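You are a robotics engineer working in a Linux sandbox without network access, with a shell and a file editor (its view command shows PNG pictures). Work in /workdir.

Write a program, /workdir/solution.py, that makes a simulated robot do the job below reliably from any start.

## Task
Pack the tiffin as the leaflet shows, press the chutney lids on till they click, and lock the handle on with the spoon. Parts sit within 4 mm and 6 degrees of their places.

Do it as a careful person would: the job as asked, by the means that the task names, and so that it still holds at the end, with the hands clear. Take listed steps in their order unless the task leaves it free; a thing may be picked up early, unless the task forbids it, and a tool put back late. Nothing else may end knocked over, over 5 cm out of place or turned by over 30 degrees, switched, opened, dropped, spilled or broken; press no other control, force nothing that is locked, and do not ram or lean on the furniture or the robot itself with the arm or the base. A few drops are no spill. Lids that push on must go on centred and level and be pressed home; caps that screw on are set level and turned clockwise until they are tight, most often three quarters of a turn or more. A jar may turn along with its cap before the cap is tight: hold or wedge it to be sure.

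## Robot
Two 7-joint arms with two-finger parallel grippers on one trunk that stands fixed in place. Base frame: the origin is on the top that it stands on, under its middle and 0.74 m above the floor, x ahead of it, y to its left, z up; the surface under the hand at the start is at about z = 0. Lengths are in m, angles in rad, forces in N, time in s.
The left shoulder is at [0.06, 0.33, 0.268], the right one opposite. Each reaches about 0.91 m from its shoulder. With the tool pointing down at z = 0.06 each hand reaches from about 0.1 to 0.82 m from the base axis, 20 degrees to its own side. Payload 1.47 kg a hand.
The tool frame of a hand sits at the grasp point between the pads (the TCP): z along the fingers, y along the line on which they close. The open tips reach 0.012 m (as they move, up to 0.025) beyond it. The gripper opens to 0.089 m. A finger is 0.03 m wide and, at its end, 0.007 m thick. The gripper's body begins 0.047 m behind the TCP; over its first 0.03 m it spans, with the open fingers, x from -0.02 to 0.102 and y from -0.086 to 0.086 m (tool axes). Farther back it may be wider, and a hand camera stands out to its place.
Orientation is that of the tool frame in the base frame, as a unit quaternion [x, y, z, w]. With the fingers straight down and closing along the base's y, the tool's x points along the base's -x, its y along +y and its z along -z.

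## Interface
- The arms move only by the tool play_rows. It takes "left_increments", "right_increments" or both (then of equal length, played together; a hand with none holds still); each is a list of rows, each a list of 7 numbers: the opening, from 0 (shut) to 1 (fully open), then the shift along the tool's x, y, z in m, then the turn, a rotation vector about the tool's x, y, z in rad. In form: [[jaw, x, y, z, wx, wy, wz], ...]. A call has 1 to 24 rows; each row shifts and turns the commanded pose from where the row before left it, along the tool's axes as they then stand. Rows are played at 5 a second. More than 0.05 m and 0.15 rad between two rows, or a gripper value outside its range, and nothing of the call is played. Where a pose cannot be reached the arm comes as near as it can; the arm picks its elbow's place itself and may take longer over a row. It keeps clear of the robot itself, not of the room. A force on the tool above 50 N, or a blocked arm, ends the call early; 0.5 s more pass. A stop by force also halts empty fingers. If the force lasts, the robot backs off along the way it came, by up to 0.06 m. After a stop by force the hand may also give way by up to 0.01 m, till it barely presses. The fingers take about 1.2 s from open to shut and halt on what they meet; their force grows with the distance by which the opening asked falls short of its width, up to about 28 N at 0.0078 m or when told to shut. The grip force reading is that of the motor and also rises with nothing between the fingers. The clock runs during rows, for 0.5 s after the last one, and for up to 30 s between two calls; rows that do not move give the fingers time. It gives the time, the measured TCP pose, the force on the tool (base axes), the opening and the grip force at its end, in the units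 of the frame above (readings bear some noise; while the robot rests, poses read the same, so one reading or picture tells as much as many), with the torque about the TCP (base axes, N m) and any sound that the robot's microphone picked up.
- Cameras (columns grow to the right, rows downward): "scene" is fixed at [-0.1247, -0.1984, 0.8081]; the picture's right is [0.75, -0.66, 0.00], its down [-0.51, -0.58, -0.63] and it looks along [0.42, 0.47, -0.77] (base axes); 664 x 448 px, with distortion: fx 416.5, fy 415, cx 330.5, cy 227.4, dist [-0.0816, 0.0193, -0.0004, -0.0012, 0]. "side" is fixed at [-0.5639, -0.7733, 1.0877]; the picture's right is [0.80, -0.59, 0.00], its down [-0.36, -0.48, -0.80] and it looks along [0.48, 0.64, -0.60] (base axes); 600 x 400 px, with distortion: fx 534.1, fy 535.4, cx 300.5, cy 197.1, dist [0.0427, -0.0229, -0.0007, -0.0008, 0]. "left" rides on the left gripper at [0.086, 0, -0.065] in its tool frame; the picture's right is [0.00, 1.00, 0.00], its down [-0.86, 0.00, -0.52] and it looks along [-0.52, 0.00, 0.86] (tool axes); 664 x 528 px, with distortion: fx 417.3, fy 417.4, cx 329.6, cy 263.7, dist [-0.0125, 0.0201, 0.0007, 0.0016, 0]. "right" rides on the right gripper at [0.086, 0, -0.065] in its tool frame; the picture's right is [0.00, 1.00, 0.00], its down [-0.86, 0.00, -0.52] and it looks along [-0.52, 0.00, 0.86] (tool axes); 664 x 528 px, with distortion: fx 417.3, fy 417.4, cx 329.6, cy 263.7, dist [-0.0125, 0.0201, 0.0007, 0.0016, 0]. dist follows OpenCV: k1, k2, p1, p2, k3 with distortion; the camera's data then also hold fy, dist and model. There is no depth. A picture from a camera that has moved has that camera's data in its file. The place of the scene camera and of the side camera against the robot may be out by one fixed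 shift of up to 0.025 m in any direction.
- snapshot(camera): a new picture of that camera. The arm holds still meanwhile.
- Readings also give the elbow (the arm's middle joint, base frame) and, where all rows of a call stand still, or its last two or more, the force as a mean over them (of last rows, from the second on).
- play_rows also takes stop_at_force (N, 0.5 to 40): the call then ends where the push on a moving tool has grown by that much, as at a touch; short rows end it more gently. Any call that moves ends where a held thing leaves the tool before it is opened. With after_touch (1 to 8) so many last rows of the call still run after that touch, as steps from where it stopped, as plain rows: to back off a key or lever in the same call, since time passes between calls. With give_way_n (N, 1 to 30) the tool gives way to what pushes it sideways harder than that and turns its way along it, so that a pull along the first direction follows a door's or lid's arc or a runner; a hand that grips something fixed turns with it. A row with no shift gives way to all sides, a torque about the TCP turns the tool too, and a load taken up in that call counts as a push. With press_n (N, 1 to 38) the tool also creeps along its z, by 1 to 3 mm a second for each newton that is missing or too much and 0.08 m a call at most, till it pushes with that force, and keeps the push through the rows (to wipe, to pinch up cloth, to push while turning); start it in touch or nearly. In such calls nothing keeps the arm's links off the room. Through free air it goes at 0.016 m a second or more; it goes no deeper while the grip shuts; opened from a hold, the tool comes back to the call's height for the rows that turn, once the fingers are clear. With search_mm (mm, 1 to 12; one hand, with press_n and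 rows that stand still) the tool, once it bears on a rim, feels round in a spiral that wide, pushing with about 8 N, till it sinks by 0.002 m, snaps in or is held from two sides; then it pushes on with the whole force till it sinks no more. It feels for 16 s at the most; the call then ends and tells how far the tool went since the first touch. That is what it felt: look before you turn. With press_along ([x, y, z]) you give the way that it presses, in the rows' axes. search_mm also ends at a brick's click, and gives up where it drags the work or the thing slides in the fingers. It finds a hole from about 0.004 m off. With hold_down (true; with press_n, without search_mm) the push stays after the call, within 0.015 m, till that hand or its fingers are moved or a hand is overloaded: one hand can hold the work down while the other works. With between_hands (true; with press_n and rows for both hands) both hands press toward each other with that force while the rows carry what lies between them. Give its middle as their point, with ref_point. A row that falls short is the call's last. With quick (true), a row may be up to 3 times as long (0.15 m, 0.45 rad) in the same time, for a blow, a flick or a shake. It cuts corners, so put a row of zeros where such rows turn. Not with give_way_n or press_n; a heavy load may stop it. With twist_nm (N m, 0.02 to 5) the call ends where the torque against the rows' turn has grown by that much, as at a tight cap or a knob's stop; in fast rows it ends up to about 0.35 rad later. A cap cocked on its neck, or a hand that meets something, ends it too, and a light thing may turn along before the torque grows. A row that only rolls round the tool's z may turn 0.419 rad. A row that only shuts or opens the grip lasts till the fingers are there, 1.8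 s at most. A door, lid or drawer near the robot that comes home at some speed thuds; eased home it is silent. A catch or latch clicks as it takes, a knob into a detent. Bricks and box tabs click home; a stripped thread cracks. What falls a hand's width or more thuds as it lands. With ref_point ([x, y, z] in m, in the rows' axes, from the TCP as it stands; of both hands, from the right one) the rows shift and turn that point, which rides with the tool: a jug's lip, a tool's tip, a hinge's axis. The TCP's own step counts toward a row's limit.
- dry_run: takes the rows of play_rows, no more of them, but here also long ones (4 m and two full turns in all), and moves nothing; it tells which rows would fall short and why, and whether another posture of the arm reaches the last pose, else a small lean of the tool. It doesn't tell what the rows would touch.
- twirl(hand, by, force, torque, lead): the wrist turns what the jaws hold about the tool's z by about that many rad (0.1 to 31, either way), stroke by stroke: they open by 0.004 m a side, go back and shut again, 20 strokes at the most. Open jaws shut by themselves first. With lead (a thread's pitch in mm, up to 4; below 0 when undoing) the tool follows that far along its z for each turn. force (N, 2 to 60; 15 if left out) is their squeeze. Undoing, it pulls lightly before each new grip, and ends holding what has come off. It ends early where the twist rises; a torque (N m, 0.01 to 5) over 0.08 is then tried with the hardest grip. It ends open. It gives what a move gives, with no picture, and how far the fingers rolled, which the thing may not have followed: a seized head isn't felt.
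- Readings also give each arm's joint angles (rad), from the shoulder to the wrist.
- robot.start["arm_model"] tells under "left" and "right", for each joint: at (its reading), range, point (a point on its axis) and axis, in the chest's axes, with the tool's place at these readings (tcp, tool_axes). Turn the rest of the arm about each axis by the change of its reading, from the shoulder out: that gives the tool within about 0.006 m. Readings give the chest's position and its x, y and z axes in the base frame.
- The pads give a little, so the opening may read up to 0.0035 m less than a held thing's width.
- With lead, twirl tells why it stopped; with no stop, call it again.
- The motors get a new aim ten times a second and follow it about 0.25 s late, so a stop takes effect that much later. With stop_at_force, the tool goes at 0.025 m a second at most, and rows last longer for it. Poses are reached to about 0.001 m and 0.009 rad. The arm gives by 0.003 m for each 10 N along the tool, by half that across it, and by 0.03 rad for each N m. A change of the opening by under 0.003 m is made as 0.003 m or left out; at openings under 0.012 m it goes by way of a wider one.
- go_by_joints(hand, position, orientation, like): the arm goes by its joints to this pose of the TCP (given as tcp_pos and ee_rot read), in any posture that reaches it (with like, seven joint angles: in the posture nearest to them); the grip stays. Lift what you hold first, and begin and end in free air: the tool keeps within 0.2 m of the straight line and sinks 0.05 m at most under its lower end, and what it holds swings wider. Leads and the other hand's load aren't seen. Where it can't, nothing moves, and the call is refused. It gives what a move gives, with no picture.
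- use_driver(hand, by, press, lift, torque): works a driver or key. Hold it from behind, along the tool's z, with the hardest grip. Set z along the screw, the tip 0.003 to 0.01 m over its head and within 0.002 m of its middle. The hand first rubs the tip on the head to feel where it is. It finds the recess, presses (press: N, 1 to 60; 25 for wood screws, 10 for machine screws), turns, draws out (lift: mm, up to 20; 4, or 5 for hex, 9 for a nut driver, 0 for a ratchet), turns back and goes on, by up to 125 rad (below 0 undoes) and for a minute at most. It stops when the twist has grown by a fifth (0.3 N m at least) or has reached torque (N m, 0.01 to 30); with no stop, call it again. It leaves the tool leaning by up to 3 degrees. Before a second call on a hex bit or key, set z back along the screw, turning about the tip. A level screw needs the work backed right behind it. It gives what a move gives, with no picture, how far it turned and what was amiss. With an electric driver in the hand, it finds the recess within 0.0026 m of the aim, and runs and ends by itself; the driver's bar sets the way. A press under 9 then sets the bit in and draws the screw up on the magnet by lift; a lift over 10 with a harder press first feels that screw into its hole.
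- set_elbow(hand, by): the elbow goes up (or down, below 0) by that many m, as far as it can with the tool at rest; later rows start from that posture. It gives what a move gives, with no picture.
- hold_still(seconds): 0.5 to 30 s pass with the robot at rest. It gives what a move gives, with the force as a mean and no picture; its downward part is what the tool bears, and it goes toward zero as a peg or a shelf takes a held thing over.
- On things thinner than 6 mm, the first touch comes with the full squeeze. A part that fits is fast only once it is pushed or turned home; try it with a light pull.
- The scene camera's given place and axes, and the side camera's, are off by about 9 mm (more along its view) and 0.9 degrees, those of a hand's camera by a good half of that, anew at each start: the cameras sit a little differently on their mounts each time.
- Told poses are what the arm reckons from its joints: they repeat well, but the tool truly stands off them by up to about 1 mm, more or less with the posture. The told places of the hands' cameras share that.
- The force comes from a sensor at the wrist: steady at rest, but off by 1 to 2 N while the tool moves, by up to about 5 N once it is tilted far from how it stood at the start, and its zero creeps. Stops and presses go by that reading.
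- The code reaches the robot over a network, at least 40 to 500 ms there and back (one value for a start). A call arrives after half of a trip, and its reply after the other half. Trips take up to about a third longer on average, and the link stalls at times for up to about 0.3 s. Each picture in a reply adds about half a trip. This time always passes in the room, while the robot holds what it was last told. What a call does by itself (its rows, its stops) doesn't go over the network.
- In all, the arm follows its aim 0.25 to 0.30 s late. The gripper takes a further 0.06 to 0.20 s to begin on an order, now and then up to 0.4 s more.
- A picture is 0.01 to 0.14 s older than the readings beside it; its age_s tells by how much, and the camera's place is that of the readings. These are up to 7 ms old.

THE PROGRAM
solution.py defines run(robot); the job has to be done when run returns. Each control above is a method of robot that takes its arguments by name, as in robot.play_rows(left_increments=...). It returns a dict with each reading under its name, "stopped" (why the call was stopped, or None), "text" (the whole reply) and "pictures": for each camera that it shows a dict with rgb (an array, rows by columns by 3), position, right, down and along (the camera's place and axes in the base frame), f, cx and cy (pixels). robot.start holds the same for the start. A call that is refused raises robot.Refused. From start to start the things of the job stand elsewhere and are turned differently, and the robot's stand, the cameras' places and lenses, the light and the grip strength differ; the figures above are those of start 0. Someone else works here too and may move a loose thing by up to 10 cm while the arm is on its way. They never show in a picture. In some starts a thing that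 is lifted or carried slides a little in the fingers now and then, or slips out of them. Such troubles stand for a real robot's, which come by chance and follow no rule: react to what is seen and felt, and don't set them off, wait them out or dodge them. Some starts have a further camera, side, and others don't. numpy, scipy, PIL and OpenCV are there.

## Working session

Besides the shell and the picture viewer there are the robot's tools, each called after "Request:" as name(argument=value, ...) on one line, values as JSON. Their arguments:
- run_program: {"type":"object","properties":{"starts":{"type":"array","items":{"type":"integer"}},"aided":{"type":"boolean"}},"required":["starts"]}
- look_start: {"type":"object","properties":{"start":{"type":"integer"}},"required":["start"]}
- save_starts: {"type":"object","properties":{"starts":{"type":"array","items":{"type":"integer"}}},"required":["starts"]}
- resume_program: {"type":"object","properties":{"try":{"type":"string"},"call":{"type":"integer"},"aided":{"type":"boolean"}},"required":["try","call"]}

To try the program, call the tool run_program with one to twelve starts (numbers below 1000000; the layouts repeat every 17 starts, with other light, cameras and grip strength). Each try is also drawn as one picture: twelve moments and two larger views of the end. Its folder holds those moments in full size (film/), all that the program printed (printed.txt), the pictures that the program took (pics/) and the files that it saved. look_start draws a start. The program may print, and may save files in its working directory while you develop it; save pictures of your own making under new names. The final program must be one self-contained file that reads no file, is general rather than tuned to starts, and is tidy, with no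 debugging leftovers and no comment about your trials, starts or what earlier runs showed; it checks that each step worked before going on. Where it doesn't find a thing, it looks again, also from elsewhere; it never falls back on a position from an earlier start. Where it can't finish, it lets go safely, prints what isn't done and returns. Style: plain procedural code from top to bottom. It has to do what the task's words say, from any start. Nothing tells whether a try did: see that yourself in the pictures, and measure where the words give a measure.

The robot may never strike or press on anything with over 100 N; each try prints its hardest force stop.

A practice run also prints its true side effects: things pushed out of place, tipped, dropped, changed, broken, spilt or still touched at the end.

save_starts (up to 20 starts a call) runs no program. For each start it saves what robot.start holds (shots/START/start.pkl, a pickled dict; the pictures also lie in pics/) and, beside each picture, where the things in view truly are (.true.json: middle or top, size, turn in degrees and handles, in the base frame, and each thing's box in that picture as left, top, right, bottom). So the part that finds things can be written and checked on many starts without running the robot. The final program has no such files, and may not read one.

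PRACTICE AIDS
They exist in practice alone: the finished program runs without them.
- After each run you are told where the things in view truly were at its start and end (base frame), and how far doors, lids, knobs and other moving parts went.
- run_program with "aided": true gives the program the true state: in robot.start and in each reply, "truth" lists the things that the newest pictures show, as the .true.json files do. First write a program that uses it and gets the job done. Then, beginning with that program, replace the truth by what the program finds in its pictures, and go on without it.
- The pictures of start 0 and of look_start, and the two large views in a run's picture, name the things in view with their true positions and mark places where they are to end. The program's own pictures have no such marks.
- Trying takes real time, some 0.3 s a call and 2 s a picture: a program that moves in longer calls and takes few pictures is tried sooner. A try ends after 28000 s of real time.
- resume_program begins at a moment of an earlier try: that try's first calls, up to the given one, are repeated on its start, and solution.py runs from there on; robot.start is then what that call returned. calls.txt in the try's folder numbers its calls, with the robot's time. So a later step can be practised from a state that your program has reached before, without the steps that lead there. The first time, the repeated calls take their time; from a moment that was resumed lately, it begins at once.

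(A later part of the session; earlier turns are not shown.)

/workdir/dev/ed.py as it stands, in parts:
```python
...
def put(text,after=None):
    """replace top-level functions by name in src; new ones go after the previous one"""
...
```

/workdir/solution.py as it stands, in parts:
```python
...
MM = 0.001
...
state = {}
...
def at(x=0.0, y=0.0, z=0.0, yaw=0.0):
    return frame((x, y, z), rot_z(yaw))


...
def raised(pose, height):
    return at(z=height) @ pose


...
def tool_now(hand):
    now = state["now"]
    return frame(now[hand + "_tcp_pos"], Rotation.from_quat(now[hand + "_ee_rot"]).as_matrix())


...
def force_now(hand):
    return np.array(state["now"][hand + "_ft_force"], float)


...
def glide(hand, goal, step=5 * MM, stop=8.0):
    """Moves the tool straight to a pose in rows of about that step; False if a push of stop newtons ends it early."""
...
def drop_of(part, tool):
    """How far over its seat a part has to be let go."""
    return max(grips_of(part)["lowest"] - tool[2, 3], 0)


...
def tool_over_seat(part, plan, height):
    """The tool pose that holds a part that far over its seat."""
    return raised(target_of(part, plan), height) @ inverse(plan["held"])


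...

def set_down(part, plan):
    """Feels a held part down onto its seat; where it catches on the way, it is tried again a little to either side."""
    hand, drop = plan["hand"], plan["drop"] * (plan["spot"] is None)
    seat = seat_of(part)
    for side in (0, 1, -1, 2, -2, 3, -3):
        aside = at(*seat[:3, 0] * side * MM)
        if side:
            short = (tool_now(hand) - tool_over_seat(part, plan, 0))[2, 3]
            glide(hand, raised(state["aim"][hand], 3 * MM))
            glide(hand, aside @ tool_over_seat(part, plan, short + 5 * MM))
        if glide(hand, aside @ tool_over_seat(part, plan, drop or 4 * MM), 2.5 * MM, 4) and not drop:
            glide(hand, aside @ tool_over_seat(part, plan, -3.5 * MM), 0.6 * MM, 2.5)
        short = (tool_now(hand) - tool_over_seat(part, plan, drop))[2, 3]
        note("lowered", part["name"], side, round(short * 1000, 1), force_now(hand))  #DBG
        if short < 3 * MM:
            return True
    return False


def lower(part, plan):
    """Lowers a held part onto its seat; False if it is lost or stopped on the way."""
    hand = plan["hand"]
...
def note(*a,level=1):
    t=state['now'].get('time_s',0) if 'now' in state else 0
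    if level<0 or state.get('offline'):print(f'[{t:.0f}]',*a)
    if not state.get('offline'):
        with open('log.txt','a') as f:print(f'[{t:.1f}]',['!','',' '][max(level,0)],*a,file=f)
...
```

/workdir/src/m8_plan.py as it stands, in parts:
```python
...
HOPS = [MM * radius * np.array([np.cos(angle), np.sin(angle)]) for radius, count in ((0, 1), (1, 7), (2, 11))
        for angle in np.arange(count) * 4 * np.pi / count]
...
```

```bash
cd /workdir; cat src/m5_fit.py src/dbg.py; cat dev/build.py dev/ed.py dev/lg.sh dev/off.py; ls dev; ls runs | tail -20
```

```text
# ---------------------------------------------------------------- finding parts in pictures

def likeness(rgb, tint):
    red, green, red_spread, green_spread = TINTS[tint]
    colour = shares(rgb)
    return np.exp(-0.5 * (((colour[..., 0] - red) / red_spread) ** 2 + ((colour[..., 1] - green) / green_spread) ** 2))


def edge_field(rgb, faint):
    """The way across the edge at each pixel as a doubled angle; its length nears 1 where the edge is plain."""
    across, down = (cv2.Scharr(rgb, cv2.CV_32F, *order, scale=1 / 32) for order in ((1, 0), (0, 1)))
    xx, yy, xy = (cv2.transform(a * b, np.ones((1, 3))) for a, b in ((across, across), (down, down), (across, down)))
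    return np.dstack([xx - yy, 2 * xy]) / (xx + yy + faint ** 2)[..., None]


def doubled(normals):
    return np.c_[normals[:, 0] ** 2 - normals[:, 1] ** 2, 2 * normals[:, 0] * normals[:, 1]]


def behind_wall(points, eye, pose, height):
    """Which points the round wall of a tin, or of the stack, hides from the eye."""
    start = moved(inverse(pose), points)
    way = moved(inverse(pose), eye) - start
    a, b = (way[:, :2] ** 2).sum(axis=1) + 1e-12, (way[:, :2] * start[:, :2]).sum(axis=1)
    root = b * b - a * ((start[:, :2] ** 2).sum(axis=1) - 0.0585 ** 2)
    crossings = (-b + np.sqrt(np.maximum(root, 0)) * np.array([[1], [-1]])) / a
    return (root > 0) & np.any((crossings > 0) & (start[:, 2] + crossings * way[:, 2] < height), axis=0)


def edges_in_view(form, pose, picture):
    """The edge points of a part that a picture shows, in the part's frame, and the way across each in the picture."""
    outlines = []
    for body in form["bodies"]:
        corners = cv2.convexHull(np.float32(project(picture, moved(pose, body))), returnPoints=False).ravel()
        outlines.append(body[np.r_[corners, corners[0]]])
    edges = np.vstack([form["edges"], form["details"], dotted(outlines, 2 * MM if len(outlines) == 1 else 10 * MM)])
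    points, eye = moved(pose, edges[:, :3]), picture["pose"][:3, 3]
    pixels = project(picture, points)
    along = project(picture, moved(pose, edges[:, :3] + 0.2 * MM * edges[:, 3:])) - pixels
    shown = sample(picture["seen"], pixels) > 0
    for wall in picture.get("walls", []) + ([(pose, form["top"] - MM)] if form["plan"][0, 2] == 60 * MM else []):
        shown &= ~behind_wall(points, eye, *wall)
    normals = along[:, ::-1] * (1, -1) / (np.linalg.norm(along, axis=1, keepdims=True) + 1e-9)
    return edges[shown, :3], normals[shown]


def views_of(form, pose, pictures):
    views = [(picture, *edges_in_view(form, pose, picture)) for picture in pictures]
    return [view for view in views if len(view[1]) >= 8]


def edge_scores(views, poses):
    """How well the edges agree with the pictures, from 0 to 1, for each of several nearby poses."""
    total = np.zeros(len(poses))
    for picture, points, normals in views:
        pixels = project(picture, points @ poses[:, :3, :3].transpose(0, 2, 1) + poses[:, None, :3, 3])
        total += (sample(picture["field"], pixels) * doubled(normals)).sum(axis=(1, 2))
    return total / max(16, sum(len(points) for _, points, _ in views))


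def edge_score(form, pose, pictures):
    return edge_scores(views_of(form, pose, pictures), pose[None])[0]


def tint_score(form, tint, pose, pictures):
    values = [np.zeros(1)]
    for picture in pictures:
        pixels = project(picture, moved(pose, form["patch"]))
        values.append(likeness(sample(picture["rgb"], pixels), tint)[sample(picture["seen"], pixels) > 0])
    return np.concatenate(values).mean()


def nearest_edges(picture, pixels, normals, reach):
    """How far along each normal the picture's edge lies, in pixels, and how plain it is."""
    steps = np.arange(-2 * reach - 1, 2 * reach + 1.1, 0.25)
    profile = sample(picture["rgb"], pixels[:, None] + steps[:, None] * normals[:, None])
    slope = np.linalg.norm(ndimage.gaussian_filter1d(profile, 2, axis=1, order=1, mode="nearest"), axis=2) * 4
    before, here, after = slope[:, :-2], slope[:, 1:-1], slope[:, 2:]
    merit = ((here >= before) & (here > after)) * here / (here + 12) * np.exp(-0.5 * (steps[1:-1] / reach) ** 2)
    best = (np.arange(len(pixels)), merit.argmax(axis=1))
    between = (after[best] - before[best]) / (2 * (2 * here[best] - before[best] - after[best]) + 1e-6)
    return steps[1:-1][best[1]] + 0.25 * np.clip(between, -1, 1), (merit[best] > 0) * here[best] ** 2 / (here[best] ** 2 + 40)


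def fit(form, pose, pictures, spread, pivot=None):
    """Moves a part's pose until its edges lie on those of the pictures.

    spread is how far it may be off: three shifts and three turns in the axes of pivot.
    """
    pivot, spread = pose if pivot is None else pivot, np.array(spread) + 1e-7
    rest = inverse(pivot) @ pose
    views, chance, six = views_of(form, pose, pictures), np.random.default_rng(0), np.zeros(6)
    for width in (1, 0.7, 0.4, 0.25, 0.15, 0.08):
        tries = six + np.vstack([np.zeros(6), chance.normal(size=(300, 6))]) * spread * width
        poses = np.tile(np.eye(4), (len(tries), 1, 1))
        poses[:, :3, 3], poses[:, :3, :3] = tries[:, :3], Rotation.from_rotvec(tries[:, 3:]).as_matrix()
        six = tries[(edge_scores(views, pivot @ poses @ rest) - 0.003 * ((tries / spread) ** 2).sum(axis=1)).argmax()]
    for reach in (2.5, 2, 1.5, 1.5):
        poses = [pivot @ twist(six + change) @ rest for change in np.vstack([np.zeros(6), np.diag(spread) * 0.01])]
        rows = [np.zeros((0, 8))]
        for picture, points, normals in views_of(form, poses[0], pictures):
            pixels = np.array([project(picture, moved(nearby, points)) for nearby in poses])
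            slopes = ((pixels[1:] - pixels[0]) * normals).sum(axis=2).T * 100
            rows.append(np.column_stack([slopes, *nearest_edges(picture, pixels[0], normals, reach)]))
        rows, step = np.vstack(rows), np.zeros(6)
        for _ in range(5):
            weight = rows[:, 7] / (1 + ((rows[:, 6] - rows[:, :6] @ step) / (0.5 * reach)) ** 2)
            weighted = rows[:, :6].T * weight
            step = np.linalg.solve(weighted @ rows[:, :6] + np.eye(6), weighted @ rows[:, 6] - six / spread)
        six = six + step * spread
    return pivot @ twist(six) @ rest


def level_spread(form, shift, rise=0.0):
    return shift, shift, rise, 0, 0, shift / 0.06 if form["period"] else 0


def best_views(pictures, pose, count=5):
    """The pictures that see a place from nearest and steepest."""
    def cost(picture):
        way = picture["pose"][:3, 3] - pose[:3, 3]
        return way @ way / way[2]
    near = moved(pose, ring(0.03, 0.02)[::9])
    return sorted((picture for picture in pictures if sample(picture["seen"], project(picture, near)).mean() > 0.6),
                  key=cost)[:count]


def likely_places(form, tint, pictures, box, floor, count):
    """Rough poses at which the pictures, laid flat at the part's height, show its outline and its colour."""
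    step = 1.5 * MM
    size = int((np.hypot(*form["plan"][:, :2].T) + form["plan"][:, 2]).max() / step) + 3
    grid = level_grid(np.add(box, np.array([-1, 1, -1, 1]) * size * step), floor + form["level"], step).astype(np.float32)
    layers, weights = np.zeros(grid.shape, np.float32), np.full(grid.shape[:2], 0.05, np.float32)
    for picture in pictures:
        eye = picture["pose"][:3, 3]
        near = np.ix_(abs(grid[:, 0, 1] - eye[1]) < 0.4, abs(grid[0, :, 0] - eye[0]) < 0.4)
        if min(grid[near].shape) < 3:
            continue
        pixels = project(picture, grid[near])
        flat = cv2.GaussianBlur(sample(picture["rgb"], pixels), (0, 0), 0.6)
        weight = sample(picture["seen"], pixels) * ((eye[2] - grid[0, 0, 2]) / np.linalg.norm(grid[near] - eye, axis=2)) ** 4
        layers[near] += np.dstack([edge_field(flat, 8), likeness(flat, tint)]) * weight[..., None]
        weights[near] += weight
    layers = cv2.split(layers / weights[..., None])
    outlines = [body[np.r_[corners, corners[0]]] for body in form["bodies"]
                for corners in [cv2.convexHull(np.float32(body[:, :2]), returnPoints=False).ravel()]]
    edges = form["edges"][abs(form["edges"][:, 2] - form["level"]) < 2 * MM]
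    edges = dotted(outlines, 2 * MM) if len(outlines) == 1 else np.vstack(
        [edges, form["details"][(abs(form["details"][:, 2] - form["level"]) < 5 * MM) & (len(form["plan"]) > 3)][::2]])
    best, best_yaw = np.zeros(weights.shape), np.zeros(weights.shape)
    for yaw in np.arange(0, form["period"], 2 / size) if len(form["plan"]) > 3 else [0.0]:
        stencil = np.zeros((2 * size + 1, 2 * size + 1, 3), np.float32)
        cells = np.int32(np.round(moved(at(yaw=yaw), edges[:, :3]) / step)) + size
        np.add.at(stencil[..., :2], (cells[:, 1], cells[:, 0]), -doubled(moved(at(yaw=yaw), edges[:, 3:])) / len(cells))
        cells = np.int32(np.round(moved(at(yaw=yaw), form["patch"]) / step)) + size
        np.add.at(stencil[..., 2], (cells[:, 1], cells[:, 0]), 1 / len(cells))
        first, second, colour = (cv2.filter2D(layer, -1, mask, borderType=cv2.BORDER_CONSTANT)
                                 for layer, mask in zip(layers, cv2.split(stencil)))
        score = (first + second) * (colour + 0.1)
        best_yaw[score > best] = yaw
        best = np.maximum(best, score)
    peaks = np.argwhere((best == ndimage.maximum_filter(best, 15)) & (best > 0.04))
    peaks = sorted(map(tuple, peaks), key=lambda peak: -best[peak])[:count]
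    return [at(*grid[peak][:2], floor, best_yaw[peak]) for peak in peaks]


def detect(kind, tint, pictures, box, floor, count):
    """Sightings (score, pose) of a kind of part that stands on a level at height floor within a box, best first."""
    form, found = SHAPES[kind], []
    for pose in likely_places(form, tint, pictures, box, floor, count):
        near = best_views(pictures, pose)
        if form["period"] and len(form["plan"]) <= 3:
            pose = fit(form, pose, near, (2 * MM, 2 * MM, 0, 0, 0, 0))
            pose = max((pose @ at(yaw=yaw) for yaw in np.arange(0, np.pi, 1.5 * DEG)),
                       key=lambda turned: edge_score(form, turned, near[:3]))
        pose = fit(form, pose, near, level_spread(form, 1.5 * MM, 0.3 * MM))
        score = edge_score(form, pose, near) * min(1, 1.6 * tint_score(form, tint, pose, near))
        if kind.endswith("tin"):
            crossed = edge_score(dict(form, edges=CROSS_EDGES, details=CROSS_EDGES[:0]), pose, near) > 0.3
            score *= crossed == (kind == "four-part tin")
        found.append((score, pose))
    return sorted(found, key=lambda sighting: -sighting[0])


import pickle,time
np.set_printoptions(precision=4,suppress=True,linewidth=200)
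def note(*a,level=1):
    t=state['now'].get('time_s',0) if 'now' in state else 0
    if level<0 or state.get('offline'):print(f'[{t:.0f}]',*a)
    if not state.get('offline'):
        with open('log.txt','a') as f:print(f'[{t:.1f}]',['!','',' '][max(level,0)],*a,file=f)
def keep(raw,reply,hand,tag=''):
    n=state['count']=state.get('count',-1)+1
    state['truth']=reply.get('truth')
    pickle.dump(dict(raw=raw,truth=reply.get('truth'),hand=hand,opening=opening_now(hand),tool=tool_now(hand),aim=state['aim'][hand],joints={h:joints_now(h) for h in HANDS},tag=tag,mount=state['mount'],balance=state['balance'],room=state.get('room'),parts={n:{k:v for k,v in q.items() if k!='form'} for n,q in state.get('parts',{}).items()},calls=state.get('calls'),jaw=state.get('jaw'),parked=state.get('parked'),aims=state['aim']),open(f'p{n:03d}.pkl','wb'))
    note('picture',n,hand,tag,level=2)
KNOWN=('every row','time_s','left_','right_','chest','head pan','left joints allow','right joints allow')
def odd_lines(name,reply):
    state['calls']=state.get('calls',0)+1
    state['truth']=reply.get('truth') or state.get('truth')
    for o in reply.get('truth') or []:
        if o['name'].startswith(('tiffin carrier','mint','tomato')):
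            c=np.array(o['centre']);k=state.setdefault('last',{});d=c-k.setdefault(o['name'],c)
            if np.abs(d).max()>0.0015:
                k[o['name']]=c
                if abs(d[2])<0.002 and c[2]<0.1:note('SHOVED',o['name'],(d*1000).round(),name)
    for l in reply.get('text','').splitlines():
        if l.strip() and not l.startswith(KNOWN) and name!='snapshot':note('said',name,l[:300])
TRUE_NAME={'carrier':'tiffin carrier','two-part tin':'two-part','four-part tin':'four-part','cover':'shallow','handle':'carrying','spoon':'locking','roll':'cheela roll','laddu':'laddu','lid':'chutney pot lid'}
def truth_of(part,pose):
    n=TRUE_NAME.get(part['kind']) or {'red':'tomato','green':'mint'}[part['tint']]
    T=[o for o in state.get('truth') or [] if o['name'].startswith(n)]
    return min(T,key=lambda o:np.linalg.norm(np.array(o['centre'])-moved(pose,(0,0,o['size'][2]/2))),default=None)
def off_truth(part,pose):
    o=truth_of(part,pose)
    if o is None:return None
    per=part['form']['period']/DEG
    d=(moved(inverse(pose),o['centre'])-(0,0,o['size'][2]/2))*1000
    if abs(d).max()>45 and part['name']=='red lid':return None
    return f"{d.round(1)} y{((o['yaw']-yaw_of(pose)/DEG+per/2)%per-per/2) if per else 0:.1f} t{o['tilt']}/{tilt_of(pose)/DEG:.0f}"
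def true_in_carrier(part):
    c=state['parts']['carrier'];o=truth_of(c,c['pose'])
    if o is None:return None
    y=yaw_of(c['pose'])/DEG;T=at(*o['centre'][:2],0,(y+(o['yaw']-y+90)%180-90)*DEG);q=part;P=np.eye(4)
    while q is not c:P=q['place']@P;q=state['parts'][q['host']]
    return off_truth(part,T@P)
def restore(robot,f):
    d=pickle.loads(f) if isinstance(f,bytes) else pickle.load(open(f,'rb'))
    state.update({"robot": robot, "now": dict(robot.start), "refused": [], "at work": d['hand'], "measured by": d['hand'], "mount": d['mount'], "balance": d['balance'],"jaw": d['jaw'], "heard": [], "chance": np.random.default_rng(0),'aim':d['aims'],'room':d['room'],'parked':d['parked'],'truth':d['truth'],'calls':d['calls'],'parts':{n:dict({'clicked':False,'play':0.0018},**{k:v for k,v in q.items() if k!='play'},form=SHAPES[q['kind']]) for n,q in d['parts'].items()}})
    for n,k,t,h,p in LEAFLET:state['parts'][n]['place']=at(*np.multiply(p,MM))
def summary():
    L=open('log.txt').read()
    print({k:L.count(k) for k in ('refused','FAILED','search','leant','left the tool','fall short','thud','SHOVED','lowered',' plan ') if k in L})
    if state.get('truth'):
        print('; '.join(l.split('! ')[1].split(' seen')[0].replace(' tin','').replace('first ','1').replace('second ','2').replace('third ','3').replace('fourth ','4')+l.split('true')[1].replace(' t0/0','').replace('/0','').replace(' y0.0','') for l in L.splitlines() if ' seen ' in l).replace('  ',' ').replace('  ',' '))
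if 'run' in globals():
    real_run=run
    def run(robot):
        try:real_run(robot)
        except StopIteration:pass
        summary()
import sys,glob,re
# usage: build.py [final] [extra files...]
final='final' in sys.argv
mods=sorted(glob.glob('/workdir/src/m*.py'))
txt=''.join(open(m).read() for m in mods)
if final:
    txt=''.join(l for l in txt.splitlines(True) if not l.rstrip().endswith('#DBG')).replace('.Refused as refusal:','.Refused:')
else:
    txt+=open('/workdir/src/dbg.py').read()
    for a in sys.argv[1:]:
        if a.endswith('.pkl'):
            import pickle,zlib
            d=pickle.load(open(a,'rb'));d.pop('raw');print('resume at call',d['calls'],d['tag']);txt+='import zlib\nSAVED=zlib.decompress(%r)\n'%zlib.compress(pickle.dumps(d))
        else: txt+=open(a).read()
open('/workdir/solution.py','w').write(txt)
print(len(txt.splitlines()),'lines')

import re
def sub(f,a,b,n=1):
    f='/workdir/src/'+[x for x in __import__('os').listdir('/workdir/src') if x.startswith(f)][0]
    s=open(f).read()
    assert a in s,(f,a)
    open(f,'w').write(s.replace(a,b) if n==0 else s.replace(a,b,n))
def put(text,after=None):
    """replace top-level functions by name in src; new ones go after the previous one"""
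    import glob
    for block in re.split(r'\n\n\n(?=def )',text.strip('\n')):
        name=re.match(r'def (\w+)',block).group(1);done=False
        for target in (name,after):
            for f in glob.glob('/workdir/src/m*.py'):
                s=open(f).read()
                m=re.search(r'^def %s\(.*?(?=\n\n\n|\n?\Z)'%target,s,re.S|re.M)
                if m:
                    open(f,'w').write(s[:m.start()]+(block if target==name else m.group(0)+'\n\n\n'+block)+s[m.end():]);done=True;break
            if done:break
        assert done,name
        after=name
def drop(name):
    import glob
    for f in glob.glob('/workdir/src/m*.py'):
        s=open(f).read()
        m=re.search(r'^def %s\(.*?(\n\n\n|\Z)'%name,s,re.S|re.M)
        if m: open(f,'w').write(s[:m.start()]+s[m.end():]);return
    assert 0,name
#!/bin/bash
# lg.sh run_start t0 t1 [exclude-pattern]
awk -v a=$2 -v b=$3 '{t=substr($1,2)+0; if(t>=a&&t<=b)print}' /workdir/runs/$1/log.txt | grep -v "${4:- go \| picture \|found\| glide \[}" | sed -e 's/the force on the tool changed by as much as was asked; the commanded pose now lies on the row.s line, as far along as the tool got/FORCE/' -e 's/  */ /g' | cut -c1-230
import sys,glob,pickle,os
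for m in sorted(glob.glob('/workdir/src/m*.py'))+['/workdir/src/dbg.py']: exec(compile(open(m).read(),m,'exec'))
state.update(offline=True,mount={h:np.zeros(6) for h in HANDS},balance={h:np.ones(3) for h in HANDS})
def reset(): state.update(mount={h:np.zeros(6) for h in HANDS},balance={h:np.ones(3) for h in HANDS})
def loadp(f,use=False):
    d=pickle.load(open(f,'rb'))
    if use: state.update(mount=d['mount'],balance=d['balance'],room=d['room'],parts={n:dict(q,form=SHAPES[q['kind']]) for n,q in (d['parts'] or {}).items()},truth=d['truth'],now={h+'_joint angles':d['joints'][h] for h in HANDS})
    p=develop(d['raw'],d['hand'],d['tool'],d['opening']);p['d']=d;p['file']=f;return p
def tile(I,n,name='a'):
    I=list(I);H=max(i.shape[0] for i in I);W=max(i.shape[1] for i in I)
    I=[np.pad(np.uint8(np.clip(i,0,255)),((0,H-i.shape[0]),(0,W-i.shape[1]),(0,0))) for i in I]
    while len(I)%n:I.append(I[0]*0)
    cv2.imwrite(f'/workdir/pics/{name}.png',np.vstack([np.hstack(I[i:i+n]) for i in range(0,len(I),n)])[:,:,::-1])
def loadrun(d,cal=True):
    reset();F=sorted(glob.glob(d+'/p*.pkl'));P=[loadp(f) for f in F[:30]]
    for h in HANDS: state['balance'][h]=balance_colours([p for p in P[:12] if p['hand']==h])
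    for l in open(d+'/log.txt'):
        if 'mount' in l:
            w=l.split('mount')[1];state['mount'][w.split()[0]]=np.array(w.split('[')[1].split(']')[0].split(),float)/1000
    for p in P:correct(p)
    T={}
    for p in P:
        for o in p['d']['truth'] or []:T[o['name'],round(o['centre'][0],2),round(o['centre'][1],2)]=o
    return P,list(T.values())
def draw(p,items,zoom=3,pad=15,size=None):
    px=[project(p,moved(pose,edges_in_view(SHAPES[k],pose,p)[0])) for k,pose in items];A=np.vstack(px)
    lo=np.maximum(A.min(0)-pad,0).astype(int);hi=np.minimum(A.max(0)+pad,[664,528]).astype(int)
    if size:zoom=size/max(hi-lo)
    im=cv2.resize(p['raw'][lo[1]:hi[1],lo[0]:hi[0]],None,fx=zoom,fy=zoom,interpolation=cv2.INTER_CUBIC)
    for a,c in zip(px,itertools.cycle([(255,0,255),(0,80,255),(0,255,255)])):
        for u in a: cv2.circle(im,tuple(np.int32(((u-lo+0.5)*zoom-0.5)*16).tolist()),18,c,-1,cv2.LINE_AA,4)
    return im[::-1,::-1]
build.py
calx.py
ed.py
fake.py
gridf.py
lay.py
lg.sh
mont.py
off.py
prof.py
r_pano.py
r_survey.py
rooms.pkl
t_insp.py
t_lay.py
t_ref.py
t_seat.py
x.py
x_aim.py
x_all.py
x_all2.py
x_base.py
x_kin.py
x_roll.py
x_safe.py
x_self.py
x_wrap.py
018_start19
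018_start20
018_start21
018_start22
019_start17
019_start18
019_start19
019_start20
019_start21
019_start22
020_start19
021_start17
022_start19
023_start17
023_start18
023_start19
023_start20
023_start21
023_start22
024_start17
```

```bash
cd /workdir; cat > /tmp/e.py <<'EOF'
exec(open('dev/ed.py').read())
put('''def set_down(part, plan):
    """Feels a held part down onto its seat; where it catches on the way, it is tried again a little to each side."""
    hand, final = plan["hand"], plan["spot"] is None
    drop = drop_of(part, plan["tool"]) * final
    low, lead = tool_over_seat(part, plan, drop), np.zeros(2)
    for aside in HOPS:
        start = (state["aim"][hand] - low)[2, 3]
        for height in [start - 3 * MM, start - 6 * MM] + [near for near in (0.016, 0.013, 0.010) if near < start - 8 * MM]:
            if not glide(hand, at(*(aside + lead), height) @ low, 2.5 * MM, 3):
                break
            # The arm stops a little beside its aim, so the aim is made to lead by as much.
            lead += 0.6 * (aside + (low - tool_now(hand))[:2, 3])
        else:
            glide(hand, at(*(aside + lead), 0 if drop else -3.5 * MM) @ low, 0.6 * MM, 2)
        short = (tool_now(hand) - low)[2, 3]
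        note("lowered", part["name"], (aside * 1000).round(1), round(short * 1000, 1), "at", ((tool_now(hand) - low)[:2, 3] * 1000).round(1), "lead", (lead * 1000).round(1), force_now(hand), state["now"][hand + "_torque"])  #DBG
        if short < (9 if not final else 4.5 if part["kind"] == "lid" else 2.8) * MM:
            return True
        glide(hand, raised(state["aim"][hand], 9 * MM))
    return False
''')
EOF
python3 /tmp/e.py; python3 dev/build.py; python3 -m pyflakes solution.py 2>/dev/null | head
```

```text
1764 lines
```

Request:
run_program(starts=[17,20,21,22,24,27], aided=true)

```text
start 17: the program ran to its end; ended at 429 s after 207 calls; force stops 0; side effects: none; picture: runs/025_start17/film.png
truly, at the start (base frame, m): tiffin carrier middle [0.254, 0.364, 0.09], turned -90.0 degrees; two-part tiffin tin middle [0.098, 0.518, 0.025], turned 175.0 degrees; two-part tiffin tin middle [0.176, 0.673, 0.025], turned -169.0 degrees; four-part tiffin tin middle [0.386, 0.739, 0.025], turned 137.0 degrees; shallow tiffin cover middle [0.396, 0.47, 0.009], turned -89.0 degrees; carrying handle middle [0.411, 0.322, 0.025], turned -2.0 degrees; locking spoon middle [0.45, 0.132, 0.019], turned -87.0 degrees; cheela roll middle [0.236, 0.238, 0.015], turned -4.0 degrees; cheela roll middle [0.233, 0.179, 0.015], turned 1.0 degrees; laddu middle [0.2, 0.121, 0.019], turned 88.0 degrees; laddu middle [0.197, 0.059, 0.019], turned 158.0 degrees; laddu middle [0.262, 0.118, 0.019], turned -132.0 degrees; laddu middle [0.259, 0.056, 0.019], turned -62.0 degrees; mint chutney pot middle [0.125, -0.072, 0.014], turned -137.0 degrees; tomato chutney pot middle [0.381, 0.171, 0.014], turned 24.0 degrees; chutney pot lid middle [0.628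, 0.04, 0.005], turned 91.0 degrees
truly, at the end (base frame, m): tiffin carrier middle [0.254, 0.365, 0.09], turned -89.0 degrees; two-part tiffin tin middle [0.098, 0.518, 0.025], turned 175.0 degrees; two-part tiffin tin middle [0.254, 0.364, 0.029], turned 91.0 degrees; four-part tiffin tin middle [0.386, 0.739, 0.025], turned 137.0 degrees; shallow tiffin cover middle [0.396, 0.47, 0.009], turned -89.0 degrees; carrying handle middle [0.411, 0.322, 0.025], turned -2.0 degrees; locking spoon middle [0.45, 0.132, 0.019], turned -87.0 degrees; cheela roll middle [0.236, 0.238, 0.015], turned -4.0 degrees; cheela roll middle [0.27, 0.363, 0.022], turned -89.0 degrees; laddu middle [0.2, 0.121, 0.019], turned 88.0 degrees; laddu middle [0.197, 0.059, 0.019], turned 158.0 degrees; laddu middle [0.262, 0.118, 0.019], turned -132.0 degrees; laddu middle [0.259, 0.056, 0.019], turned -62.0 degrees; mint chutney pot middle [0.125, -0.072, 0.014], turned -137.0 degrees; tomato chutney pot middle [0.381, 0.171, 0.014], turned 24.0 degrees; chutney pot lid middle [0.628, 0.04, 0.005], turned 91.0 degrees
[429] no way second roll
Not done: second roll
{'lowered': 2, ' plan ': 5}
lower l [ 1. -0. 0.]; 1roll l [ 2.3 -3. 1. ] t31; 2roll l [ 2.3 35. 1. ] t31

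start 20: the program ran to its end; ended at 2661 s after 1419 calls; force stops 0; side effects: none; picture: runs/025_start20/film.png
truly, at the start (base frame, m): tiffin carrier middle [0.295, 0.005, 0.09], turned -87.0 degrees; two-part tiffin tin middle [0.228, 0.185, 0.025], turned 70.0 degrees; two-part tiffin tin middle [0.218, 0.373, 0.025], turned 118.0 degrees; four-part tiffin tin middle [0.5, 0.364, 0.025], turned -94.0 degrees; shallow tiffin cover middle [0.436, 0.17, 0.009], turned -79.0 degrees; carrying handle middle [0.459, -0.034, 0.025], turned 2.0 degrees; locking spoon middle [0.489, -0.243, 0.019], turned -89.0 degrees; cheela roll middle [0.322, -0.168, 0.015], turned -1.0 degrees; cheela roll middle [0.323, -0.228, 0.015], turned 4.0 degrees; laddu middle [0.293, -0.287, 0.019], turned 91.0 degrees; laddu middle [0.293, -0.349, 0.019], turned 161.0 degrees; laddu middle [0.355, -0.286, 0.019], turned -129.0 degrees; laddu middle [0.355, -0.348, 0.019], turned -59.0 degrees; mint chutney pot middle [0.436, -0.15, 0.014], turned 88.0 degrees; tomato chutney pot middle [0.085, -0.205, 0.014], turned -88.0 degrees; chutney pot lid middle [0.582, -0.243, 0.005], turned -152.0 degrees
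truly, at the end (base frame, m): tiffin carrier middle [0.298, -0.003, 0.09], turned -91.0 degrees; two-part tiffin tin middle [0.298, -0.003, 0.029], turned 89.0 degrees; two-part tiffin tin middle [0.298, -0.003, 0.073], turned 88.0 degrees; four-part tiffin tin middle [0.297, -0.003, 0.117], turned 89.0 degrees; shallow tiffin cover middle [0.297, -0.003, 0.145], turned 88.0 degrees; carrying handle middle [0.298, -0.003, 0.178], turned 88.0 degrees; locking spoon middle [0.298, -0.017, 0.161], turned -91.0 degrees; cheela roll middle [0.28, -0.004, 0.021], turned -90.0 degrees; cheela roll middle [0.316, -0.003, 0.021], turned 89.0 degrees; laddu middle [0.274, -0.024, 0.112], turned 153.0 degrees; laddu middle [0.319, 0.02, 0.112], turned 104.0 degrees; laddu middle [0.273, 0.02, 0.112], turned 170.0 degrees; laddu middle [0.317, -0.027, 0.112], turned 95.0 degrees; mint chutney pot middle [0.264, 0.0, 0.068], turned -50.0 degrees; tomato chutney pot middle [0.325, -0.001, 0.068], turned 62.0 degrees; chutney pot lid middle [0.264, 0.0, 0.08], turned 100.0 degrees
[1192] no way green lid
{'FAILED': 2, 'search': 16, 'leant': 1, 'SHOVED': 32, 'lowered': 73, ' plan ': 28}
lower r [ 1. -0.1 0. ]; 1roll r [-0.1 -1. 0. ]; 2roll r [ 0. -0. 0.] y1.0; middle l [ 0. 0. -0.]; red pot l [ 139.4 -177. -54. ]; red pot l [ 0.5 -0.5 0. ]; green pot l [-0.5 -0.5 0. ]; red lid r None; red lid r None; green lid r [ 1.4 -1.6 -0. ]; green lid r [ 1.4 -1.6 -0. ]; upper l [-384.1 182.1 -92. ] y5.0; upper l [-397.1 173.7 -92. ] y8.0; upper l [ 0. -1. 0.]; 1laddu r [ 1.7 -2.6 -1.5] t35; 2laddu r [-1.6 -2.4 -1.5] t35; 2laddu r [-0.6 -0.4 -1.5] t39; 3laddu r [-1.4 -1.4 -1.5] t35; 4laddu r [ 2.4 -0.6 -1.5] t35; 4laddu r [-0.6 -1.6 -1.5] t35; cover r [ 0. -1. -0.] y-1.0; handle r [-0. 0. -0.5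] y-1.0; spoon r [-1.7 0.2 0.4]

start 21: the program ran to its end; ended at 2135 s after 1089 calls; force stops 0; side effects: tiffin roll1 broken; picture: runs/025_start21/film.png
truly, at the start (base frame, m): tiffin carrier middle [0.132, 0.089, 0.09], turned 10.0 degrees; two-part tiffin tin middle [0.249, 0.271, 0.025], turned -104.0 degrees; two-part tiffin tin middle [0.144, 0.485, 0.025], turned -116.0 degrees; four-part tiffin tin middle [0.37, 0.441, 0.025], turned 7.0 degrees; shallow tiffin cover middle [0.407, 0.268, 0.009], turned -95.0 degrees; carrying handle middle [0.316, 0.126, 0.025], turned -5.0 degrees; locking spoon middle [0.459, -0.131, 0.019], turned -90.0 degrees; cheela roll middle [0.216, -0.062, 0.015], turned 12.0 degrees; cheela roll middle [0.23, -0.12, 0.015], turned 17.0 degrees; laddu middle [0.214, -0.185, 0.019], turned 104.0 degrees; laddu middle [0.229, -0.245, 0.019], turned 174.0 degrees; laddu middle [0.275, -0.17, 0.019], turned -116.0 degrees; laddu middle [0.29, -0.23, 0.019], turned -46.0 degrees; mint chutney pot middle [0.383, -0.095, 0.014], turned 86.0 degrees; tomato chutney pot middle [0.558, -0.272, 0.014], turned 1.0 degrees; chutney pot lid middle [0.407, 0.009, 0.005], turned 103.0 degrees
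truly, at the end (base frame, m): tiffin carrier middle [0.132, 0.089, 0.09], turned 10.0 degrees; two-part tiffin tin middle [0.132, 0.089, 0.029], turned 9.0 degrees; two-part tiffin tin middle [0.144, 0.485, 0.025], turned -116.0 degrees; four-part tiffin tin middle [0.37, 0.441, 0.025], turned 7.0 degrees; shallow tiffin cover middle [0.407, 0.268, 0.009], turned -95.0 degrees; carrying handle middle [0.316, 0.126, 0.025], turned -5.0 degrees; locking spoon middle [0.459, -0.131, 0.019], turned -90.0 degrees; cheela roll middle [0.209, -0.029, 0.015], turned 13.0 degrees; cheela roll middle [0.228, -0.112, 0.015], turned 16.0 degrees; laddu middle [0.205, -0.182, 0.018], turned 107.0 degrees; laddu middle [0.228, -0.244, 0.018], turned 176.0 degrees; laddu middle [0.28, -0.162, 0.018], turned -114.0 degrees; laddu middle [0.289, -0.214, 0.018], turned -43.0 degrees; mint chutney pot middle [0.383, -0.095, 0.014], turned 86.0 degrees; tomato chutney pot middle [0.558, -0.272, 0.014], turned 1.0 degrees; chutney pot lid middle [0.407, 0.009, 0.005], turned 103.0 degrees
Not done: first roll
{'FAILED': 14, 'search': 80, 'left the tool': 6, 'lowered': 13, ' plan ': 18}
lower r [0. 0. 0.] y-1.0; 1roll r [ 56.5 -182.3 -6. ] y2.0; 1roll r [ 56.5 -182.3 -6. ] y2.0; 1roll r [ 56.5 -182.3 -6. ] y2.0 t1; 1roll r [ 55.7 -181.1 -6. ] y2.0 t1; 1roll r [ 56. -179.2 -6. ] y2.0 t1; 1roll r [ 55.4 -177. -6. ] y2.0 t1; 1roll r [ 55.6 -176. -6. ] y1.0 t1; 1roll r [ 55.9 -174.1 -6. ] y1.0 t1; 1roll r [ 55.5 -170.9 -6. ] y1.0 t1; 1roll r [ 55. -167.8 -6. ] y1.0 t1; 1roll r [ 54.9 -162.7 -6. ] y1.0 t1; 1roll r [ 54.9 -156.6 -6. ] y1.0 t1; 1roll r [ 55. -150.5 -6. ] y1.0 t1; 1roll r [ 54.5 -147.4 -6. ] y1.0 t1; 1roll r [ 54.9 -145.5 -6. ] y4.0 t1; 1roll r [ 55.3 -148.6 -6. ] y3.0 t1

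start 22: the program ran to its end; ended at 3045 s after 1734 calls; force stops 0; side effects: none; picture: runs/025_start22/film.png
truly, at the start (base frame, m): tiffin carrier middle [0.27, 0.11, 0.09], turned -83.0 degrees; two-part tiffin tin middle [0.213, 0.286, 0.025], turned -76.0 degrees; two-part tiffin tin middle [0.157, 0.48, 0.025], turned -7.0 degrees; four-part tiffin tin middle [0.468, 0.462, 0.025], turned 1.0 degrees; shallow tiffin cover middle [0.456, 0.273, 0.009], turned -99.0 degrees; carrying handle middle [0.446, 0.125, 0.025], turned -2.0 degrees; locking spoon middle [0.499, -0.137, 0.019], turned -93.0 degrees; cheela roll middle [0.198, -0.048, 0.015], turned -4.0 degrees; cheela roll middle [0.196, -0.108, 0.015], turned 1.0 degrees; laddu middle [0.163, -0.166, 0.019], turned 88.0 degrees; laddu middle [0.162, -0.228, 0.019], turned 158.0 degrees; laddu middle [0.225, -0.168, 0.019], turned -132.0 degrees; laddu middle [0.224, -0.23, 0.019], turned -62.0 degrees; mint chutney pot middle [0.34, -0.27, 0.014], turned 82.0 degrees; tomato chutney pot middle [0.542, -0.302, 0.014], turned 7.0 degrees; chutney pot lid middle [0.602, -0.164, 0.005], turned 96.0 degrees
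truly, at the end (base frame, m): tiffin carrier middle [0.269, 0.112, 0.09], turned -92.0 degrees; two-part tiffin tin middle [0.269, 0.113, 0.029], turned -92.0 degrees; two-part tiffin tin middle [0.268, 0.113, 0.073], turned -93.0 degrees; four-part tiffin tin middle [0.268, 0.114, 0.117], turned -92.0 degrees; shallow tiffin cover middle [0.268, 0.118, 0.168], turned 82.0 degrees; carrying handle middle [0.446, 0.125, 0.025], turned -2.0 degrees; locking spoon middle [0.499, -0.137, 0.019], turned -93.0 degrees; cheela roll middle [0.289, 0.112, 0.021], turned -92.0 degrees; cheela roll middle [0.25, 0.114, 0.021], turned 88.0 degrees; laddu middle [0.289, 0.134, 0.112], turned -142.0 degrees; laddu middle [0.244, 0.092, 0.112], turned -150.0 degrees; laddu middle [0.29, 0.091, 0.112], turned 46.0 degrees; laddu middle [0.246, 0.135, 0.112], turned -177.0 degrees; mint chutney pot middle [0.24, 0.113, 0.068], turned 19.0 degrees; tomato chutney pot middle [0.297, 0.11, 0.068], turned 34.0 degrees; chutney pot lid middle [0.24, 0.113, 0.08], turned 153.0 degrees
Not done: cover
{'FAILED': 4, 'search': 188, 'leant': 2, 'left the tool': 5, 'thud': 1, 'SHOVED': 24, 'lowered': 41, ' plan ': 27}
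lower r [-0. -0. 0.]; 1roll r [-0.2 1.2 0. ]; 2roll r [-0.2 39.2 0. ]; 2roll r [-0.2 39.2 0. ]; 2roll r [-0.5 0.9 0. ]; middle l [ 1. -0.1 -0. ]; red pot r [0.6 0.6 0. ]; green pot r [0.6 0.2 0. ]; red lid r None; green lid r [ 2.5 -0. -0. ]; upper l [-1.1 -0.9 0. ]; 1laddu l [248.2 -94.5 -95.5] t35; 1laddu l [-0.6 -3.5 -1.5] t35; 1laddu l [-0.5 -2.5 -1.5] t35; 2laddu l [43.5 41.5 -1.5] t35; 2laddu l [ 2.6 -4.8 -1.5] t137; 2laddu l [-1.3 -3.4 -1.5] t137; 2laddu l [-0.1 -2.5 -1.5] t137; 3laddu l [-1.5 0. -1.5] t35; 3laddu l [-0.7 -2.1 -1.5] t35; 2laddu l [ 0.8 -2.6 -1.5] t130; 4laddu l [-0.6 -0.8 -1.5] t35

start 24: the program ran to its end; ended at 2115 s after 1245 calls; force stops 0; side effects: none; picture: runs/025_start24/film.png
truly, at the start (base frame, m): tiffin carrier middle [0.294, -0.005, 0.09], turned -94.0 degrees; two-part tiffin tin middle [0.223, 0.166, 0.025], turned -107.0 degrees; two-part tiffin tin middle [0.306, 0.392, 0.025], turned 28.0 degrees; four-part tiffin tin middle [0.504, 0.359, 0.025], turned -87.0 degrees; shallow tiffin cover middle [0.432, 0.17, 0.009], turned -82.0 degrees; carrying handle middle [0.461, -0.025, 0.025], turned 4.0 degrees; locking spoon middle [0.511, -0.207, 0.019], turned -87.0 degrees; cheela roll middle [0.249, -0.174, 0.015], turned -6.0 degrees; cheela roll middle [0.245, -0.234, 0.015], turned -1.0 degrees; laddu middle [0.21, -0.29, 0.019], turned 86.0 degrees; laddu middle [0.206, -0.352, 0.019], turned 156.0 degrees; laddu middle [0.272, -0.294, 0.019], turned -134.0 degrees; laddu middle [0.268, -0.356, 0.019], turned -64.0 degrees; mint chutney pot middle [0.377, -0.206, 0.014], turned 87.0 degrees; tomato chutney pot middle [0.446, -0.14, 0.014], turned -43.0 degrees; chutney pot lid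 middle [0.361, -0.297, 0.005], turned 82.0 degrees
truly, at the end (base frame, m): tiffin carrier middle [0.29, -0.003, 0.09], turned -95.0 degrees; two-part tiffin tin middle [0.289, -0.003, 0.029], turned -95.0 degrees; two-part tiffin tin middle [0.289, -0.003, 0.073], turned 85.0 degrees; four-part tiffin tin middle [0.289, -0.002, 0.117], turned 85.0 degrees; shallow tiffin cover middle [0.432, 0.17, 0.009], turned -82.0 degrees; carrying handle middle [0.461, -0.025, 0.025], turned 4.0 degrees; locking spoon middle [0.511, -0.207, 0.019], turned -87.0 degrees; cheela roll middle [0.309, -0.005, 0.021], turned 85.0 degrees; cheela roll middle [0.271, -0.003, 0.021], turned -95.0 degrees; laddu middle [0.203, -0.294, 0.018], turned 90.0 degrees; laddu middle [0.207, -0.361, 0.018], turned 160.0 degrees; laddu middle [0.308, -0.025, 0.112], turned -103.0 degrees; laddu middle [0.265, 0.031, 0.113], turned -124.0 degrees; mint chutney pot middle [0.259, -0.001, 0.068], turned 23.0 degrees; tomato chutney pot middle [0.316, -0.006, 0.068], turned -3.0 degrees; chutney pot lid middle [0.259, -0.001, 0.08], turned 76.0 degrees
[2115] no way second laddu
Not done: second laddu
{'FAILED': 5, 'search': 55, 'left the tool': 7, 'thud': 1, 'SHOVED': 13, 'lowered': 37, ' plan ': 25}
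lower r [-1. -0.1 0. ] y-1.0; 1roll r [172.3 -49.1 -6. ] y89.0; 1roll r [-0.7 0. 0. ]; 2roll l [-0.7 38. 0. ]; 2roll l [-0.7 38. 0. ]; 2roll l [ 0.7 -0. 0. ]; middle l [-1.9 -1.2 -0. ]; red pot l [-2.4 -1.6 0. ]; green pot l [-1.5 -0.7 0. ]; red lid r None; green lid r [-0.3 -2.6 -0. ]; upper l [-0.9 -1.1 0. ]; 1laddu l [273.5 -3.2 -95.5] t35; 1laddu l [274.2 -0.1 -95.5] t35; 1laddu l [-5. 1.6 -1.5] t39; 1laddu l [-1.7 -2.2 -1.5] t39; 2laddu l [42.3 41.8 -1.5] t39; 2laddu r [-9.7 -5.9 -0.5] t84; 2laddu r [-9.7 -5.9 -0.5] t84

start 27: the program ran to its end; ended at 204 s after 100 calls; force stops 0; side effects: none; picture: runs/025_start27/film.png
truly, at the start (base frame, m): tiffin carrier middle [0.239, 0.354, 0.09], turned -9.0 degrees; two-part tiffin tin middle [0.107, 0.521, 0.025], turned -92.0 degrees; two-part tiffin tin middle [0.121, 0.729, 0.025], turned 76.0 degrees; four-part tiffin tin middle [0.417, 0.699, 0.025], turned -58.0 degrees; shallow tiffin cover middle [0.402, 0.445, 0.009], turned -83.0 degrees; carrying handle middle [0.409, 0.304, 0.025], turned -3.0 degrees; locking spoon middle [0.45, 0.135, 0.019], turned -88.0 degrees; cheela roll middle [0.238, 0.209, 0.015], turned -1.0 degrees; cheela roll middle [0.239, 0.149, 0.015], turned 4.0 degrees; laddu middle [0.208, 0.09, 0.019], turned 91.0 degrees; laddu middle [0.209, 0.028, 0.019], turned 161.0 degrees; laddu middle [0.27, 0.091, 0.019], turned -129.0 degrees; laddu middle [0.271, 0.029, 0.019], turned -59.0 degrees; mint chutney pot middle [0.381, 0.157, 0.014], turned 164.0 degrees; tomato chutney pot middle [0.116, 0.022, 0.014], turned -2.0 degrees; chutney pot lid middle [0.375, 0.057, 0.005], turned -158.0 degrees
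truly, at the end (base frame, m): tiffin carrier middle [0.231, 0.421, 0.09], turned -10.0 degrees; two-part tiffin tin middle [0.107, 0.521, 0.025], turned -92.0 degrees; two-part tiffin tin middle [0.121, 0.729, 0.025], turned 76.0 degrees; four-part tiffin tin middle [0.417, 0.699, 0.025], turned -58.0 degrees; shallow tiffin cover middle [0.402, 0.445, 0.009], turned -83.0 degrees; carrying handle middle [0.409, 0.304, 0.025], turned -3.0 degrees; locking spoon middle [0.45, 0.135, 0.019], turned -88.0 degrees; cheela roll middle [0.238, 0.209, 0.015], turned -1.0 degrees; cheela roll middle [0.239, 0.149, 0.015], turned 4.0 degrees; laddu middle [0.208, 0.09, 0.019], turned 91.0 degrees; laddu middle [0.209, 0.028, 0.019], turned 161.0 degrees; laddu middle [0.27, 0.091, 0.019], turned -129.0 degrees; laddu middle [0.271, 0.029, 0.019], turned -59.0 degrees; mint chutney pot middle [0.381, 0.157, 0.014], turned 164.0 degrees; tomato chutney pot middle [0.116, 0.022, 0.014], turned -2.0 degrees; chutney pot lid middle [0.375, 0.057, 0.005], turned -158.0 degrees
[204] no way lower tin
Not done: lower tin
{'SHOVED': 1, ' plan ': 2}
lower r [139.5 -76.9 -4. ] y-82.0
```

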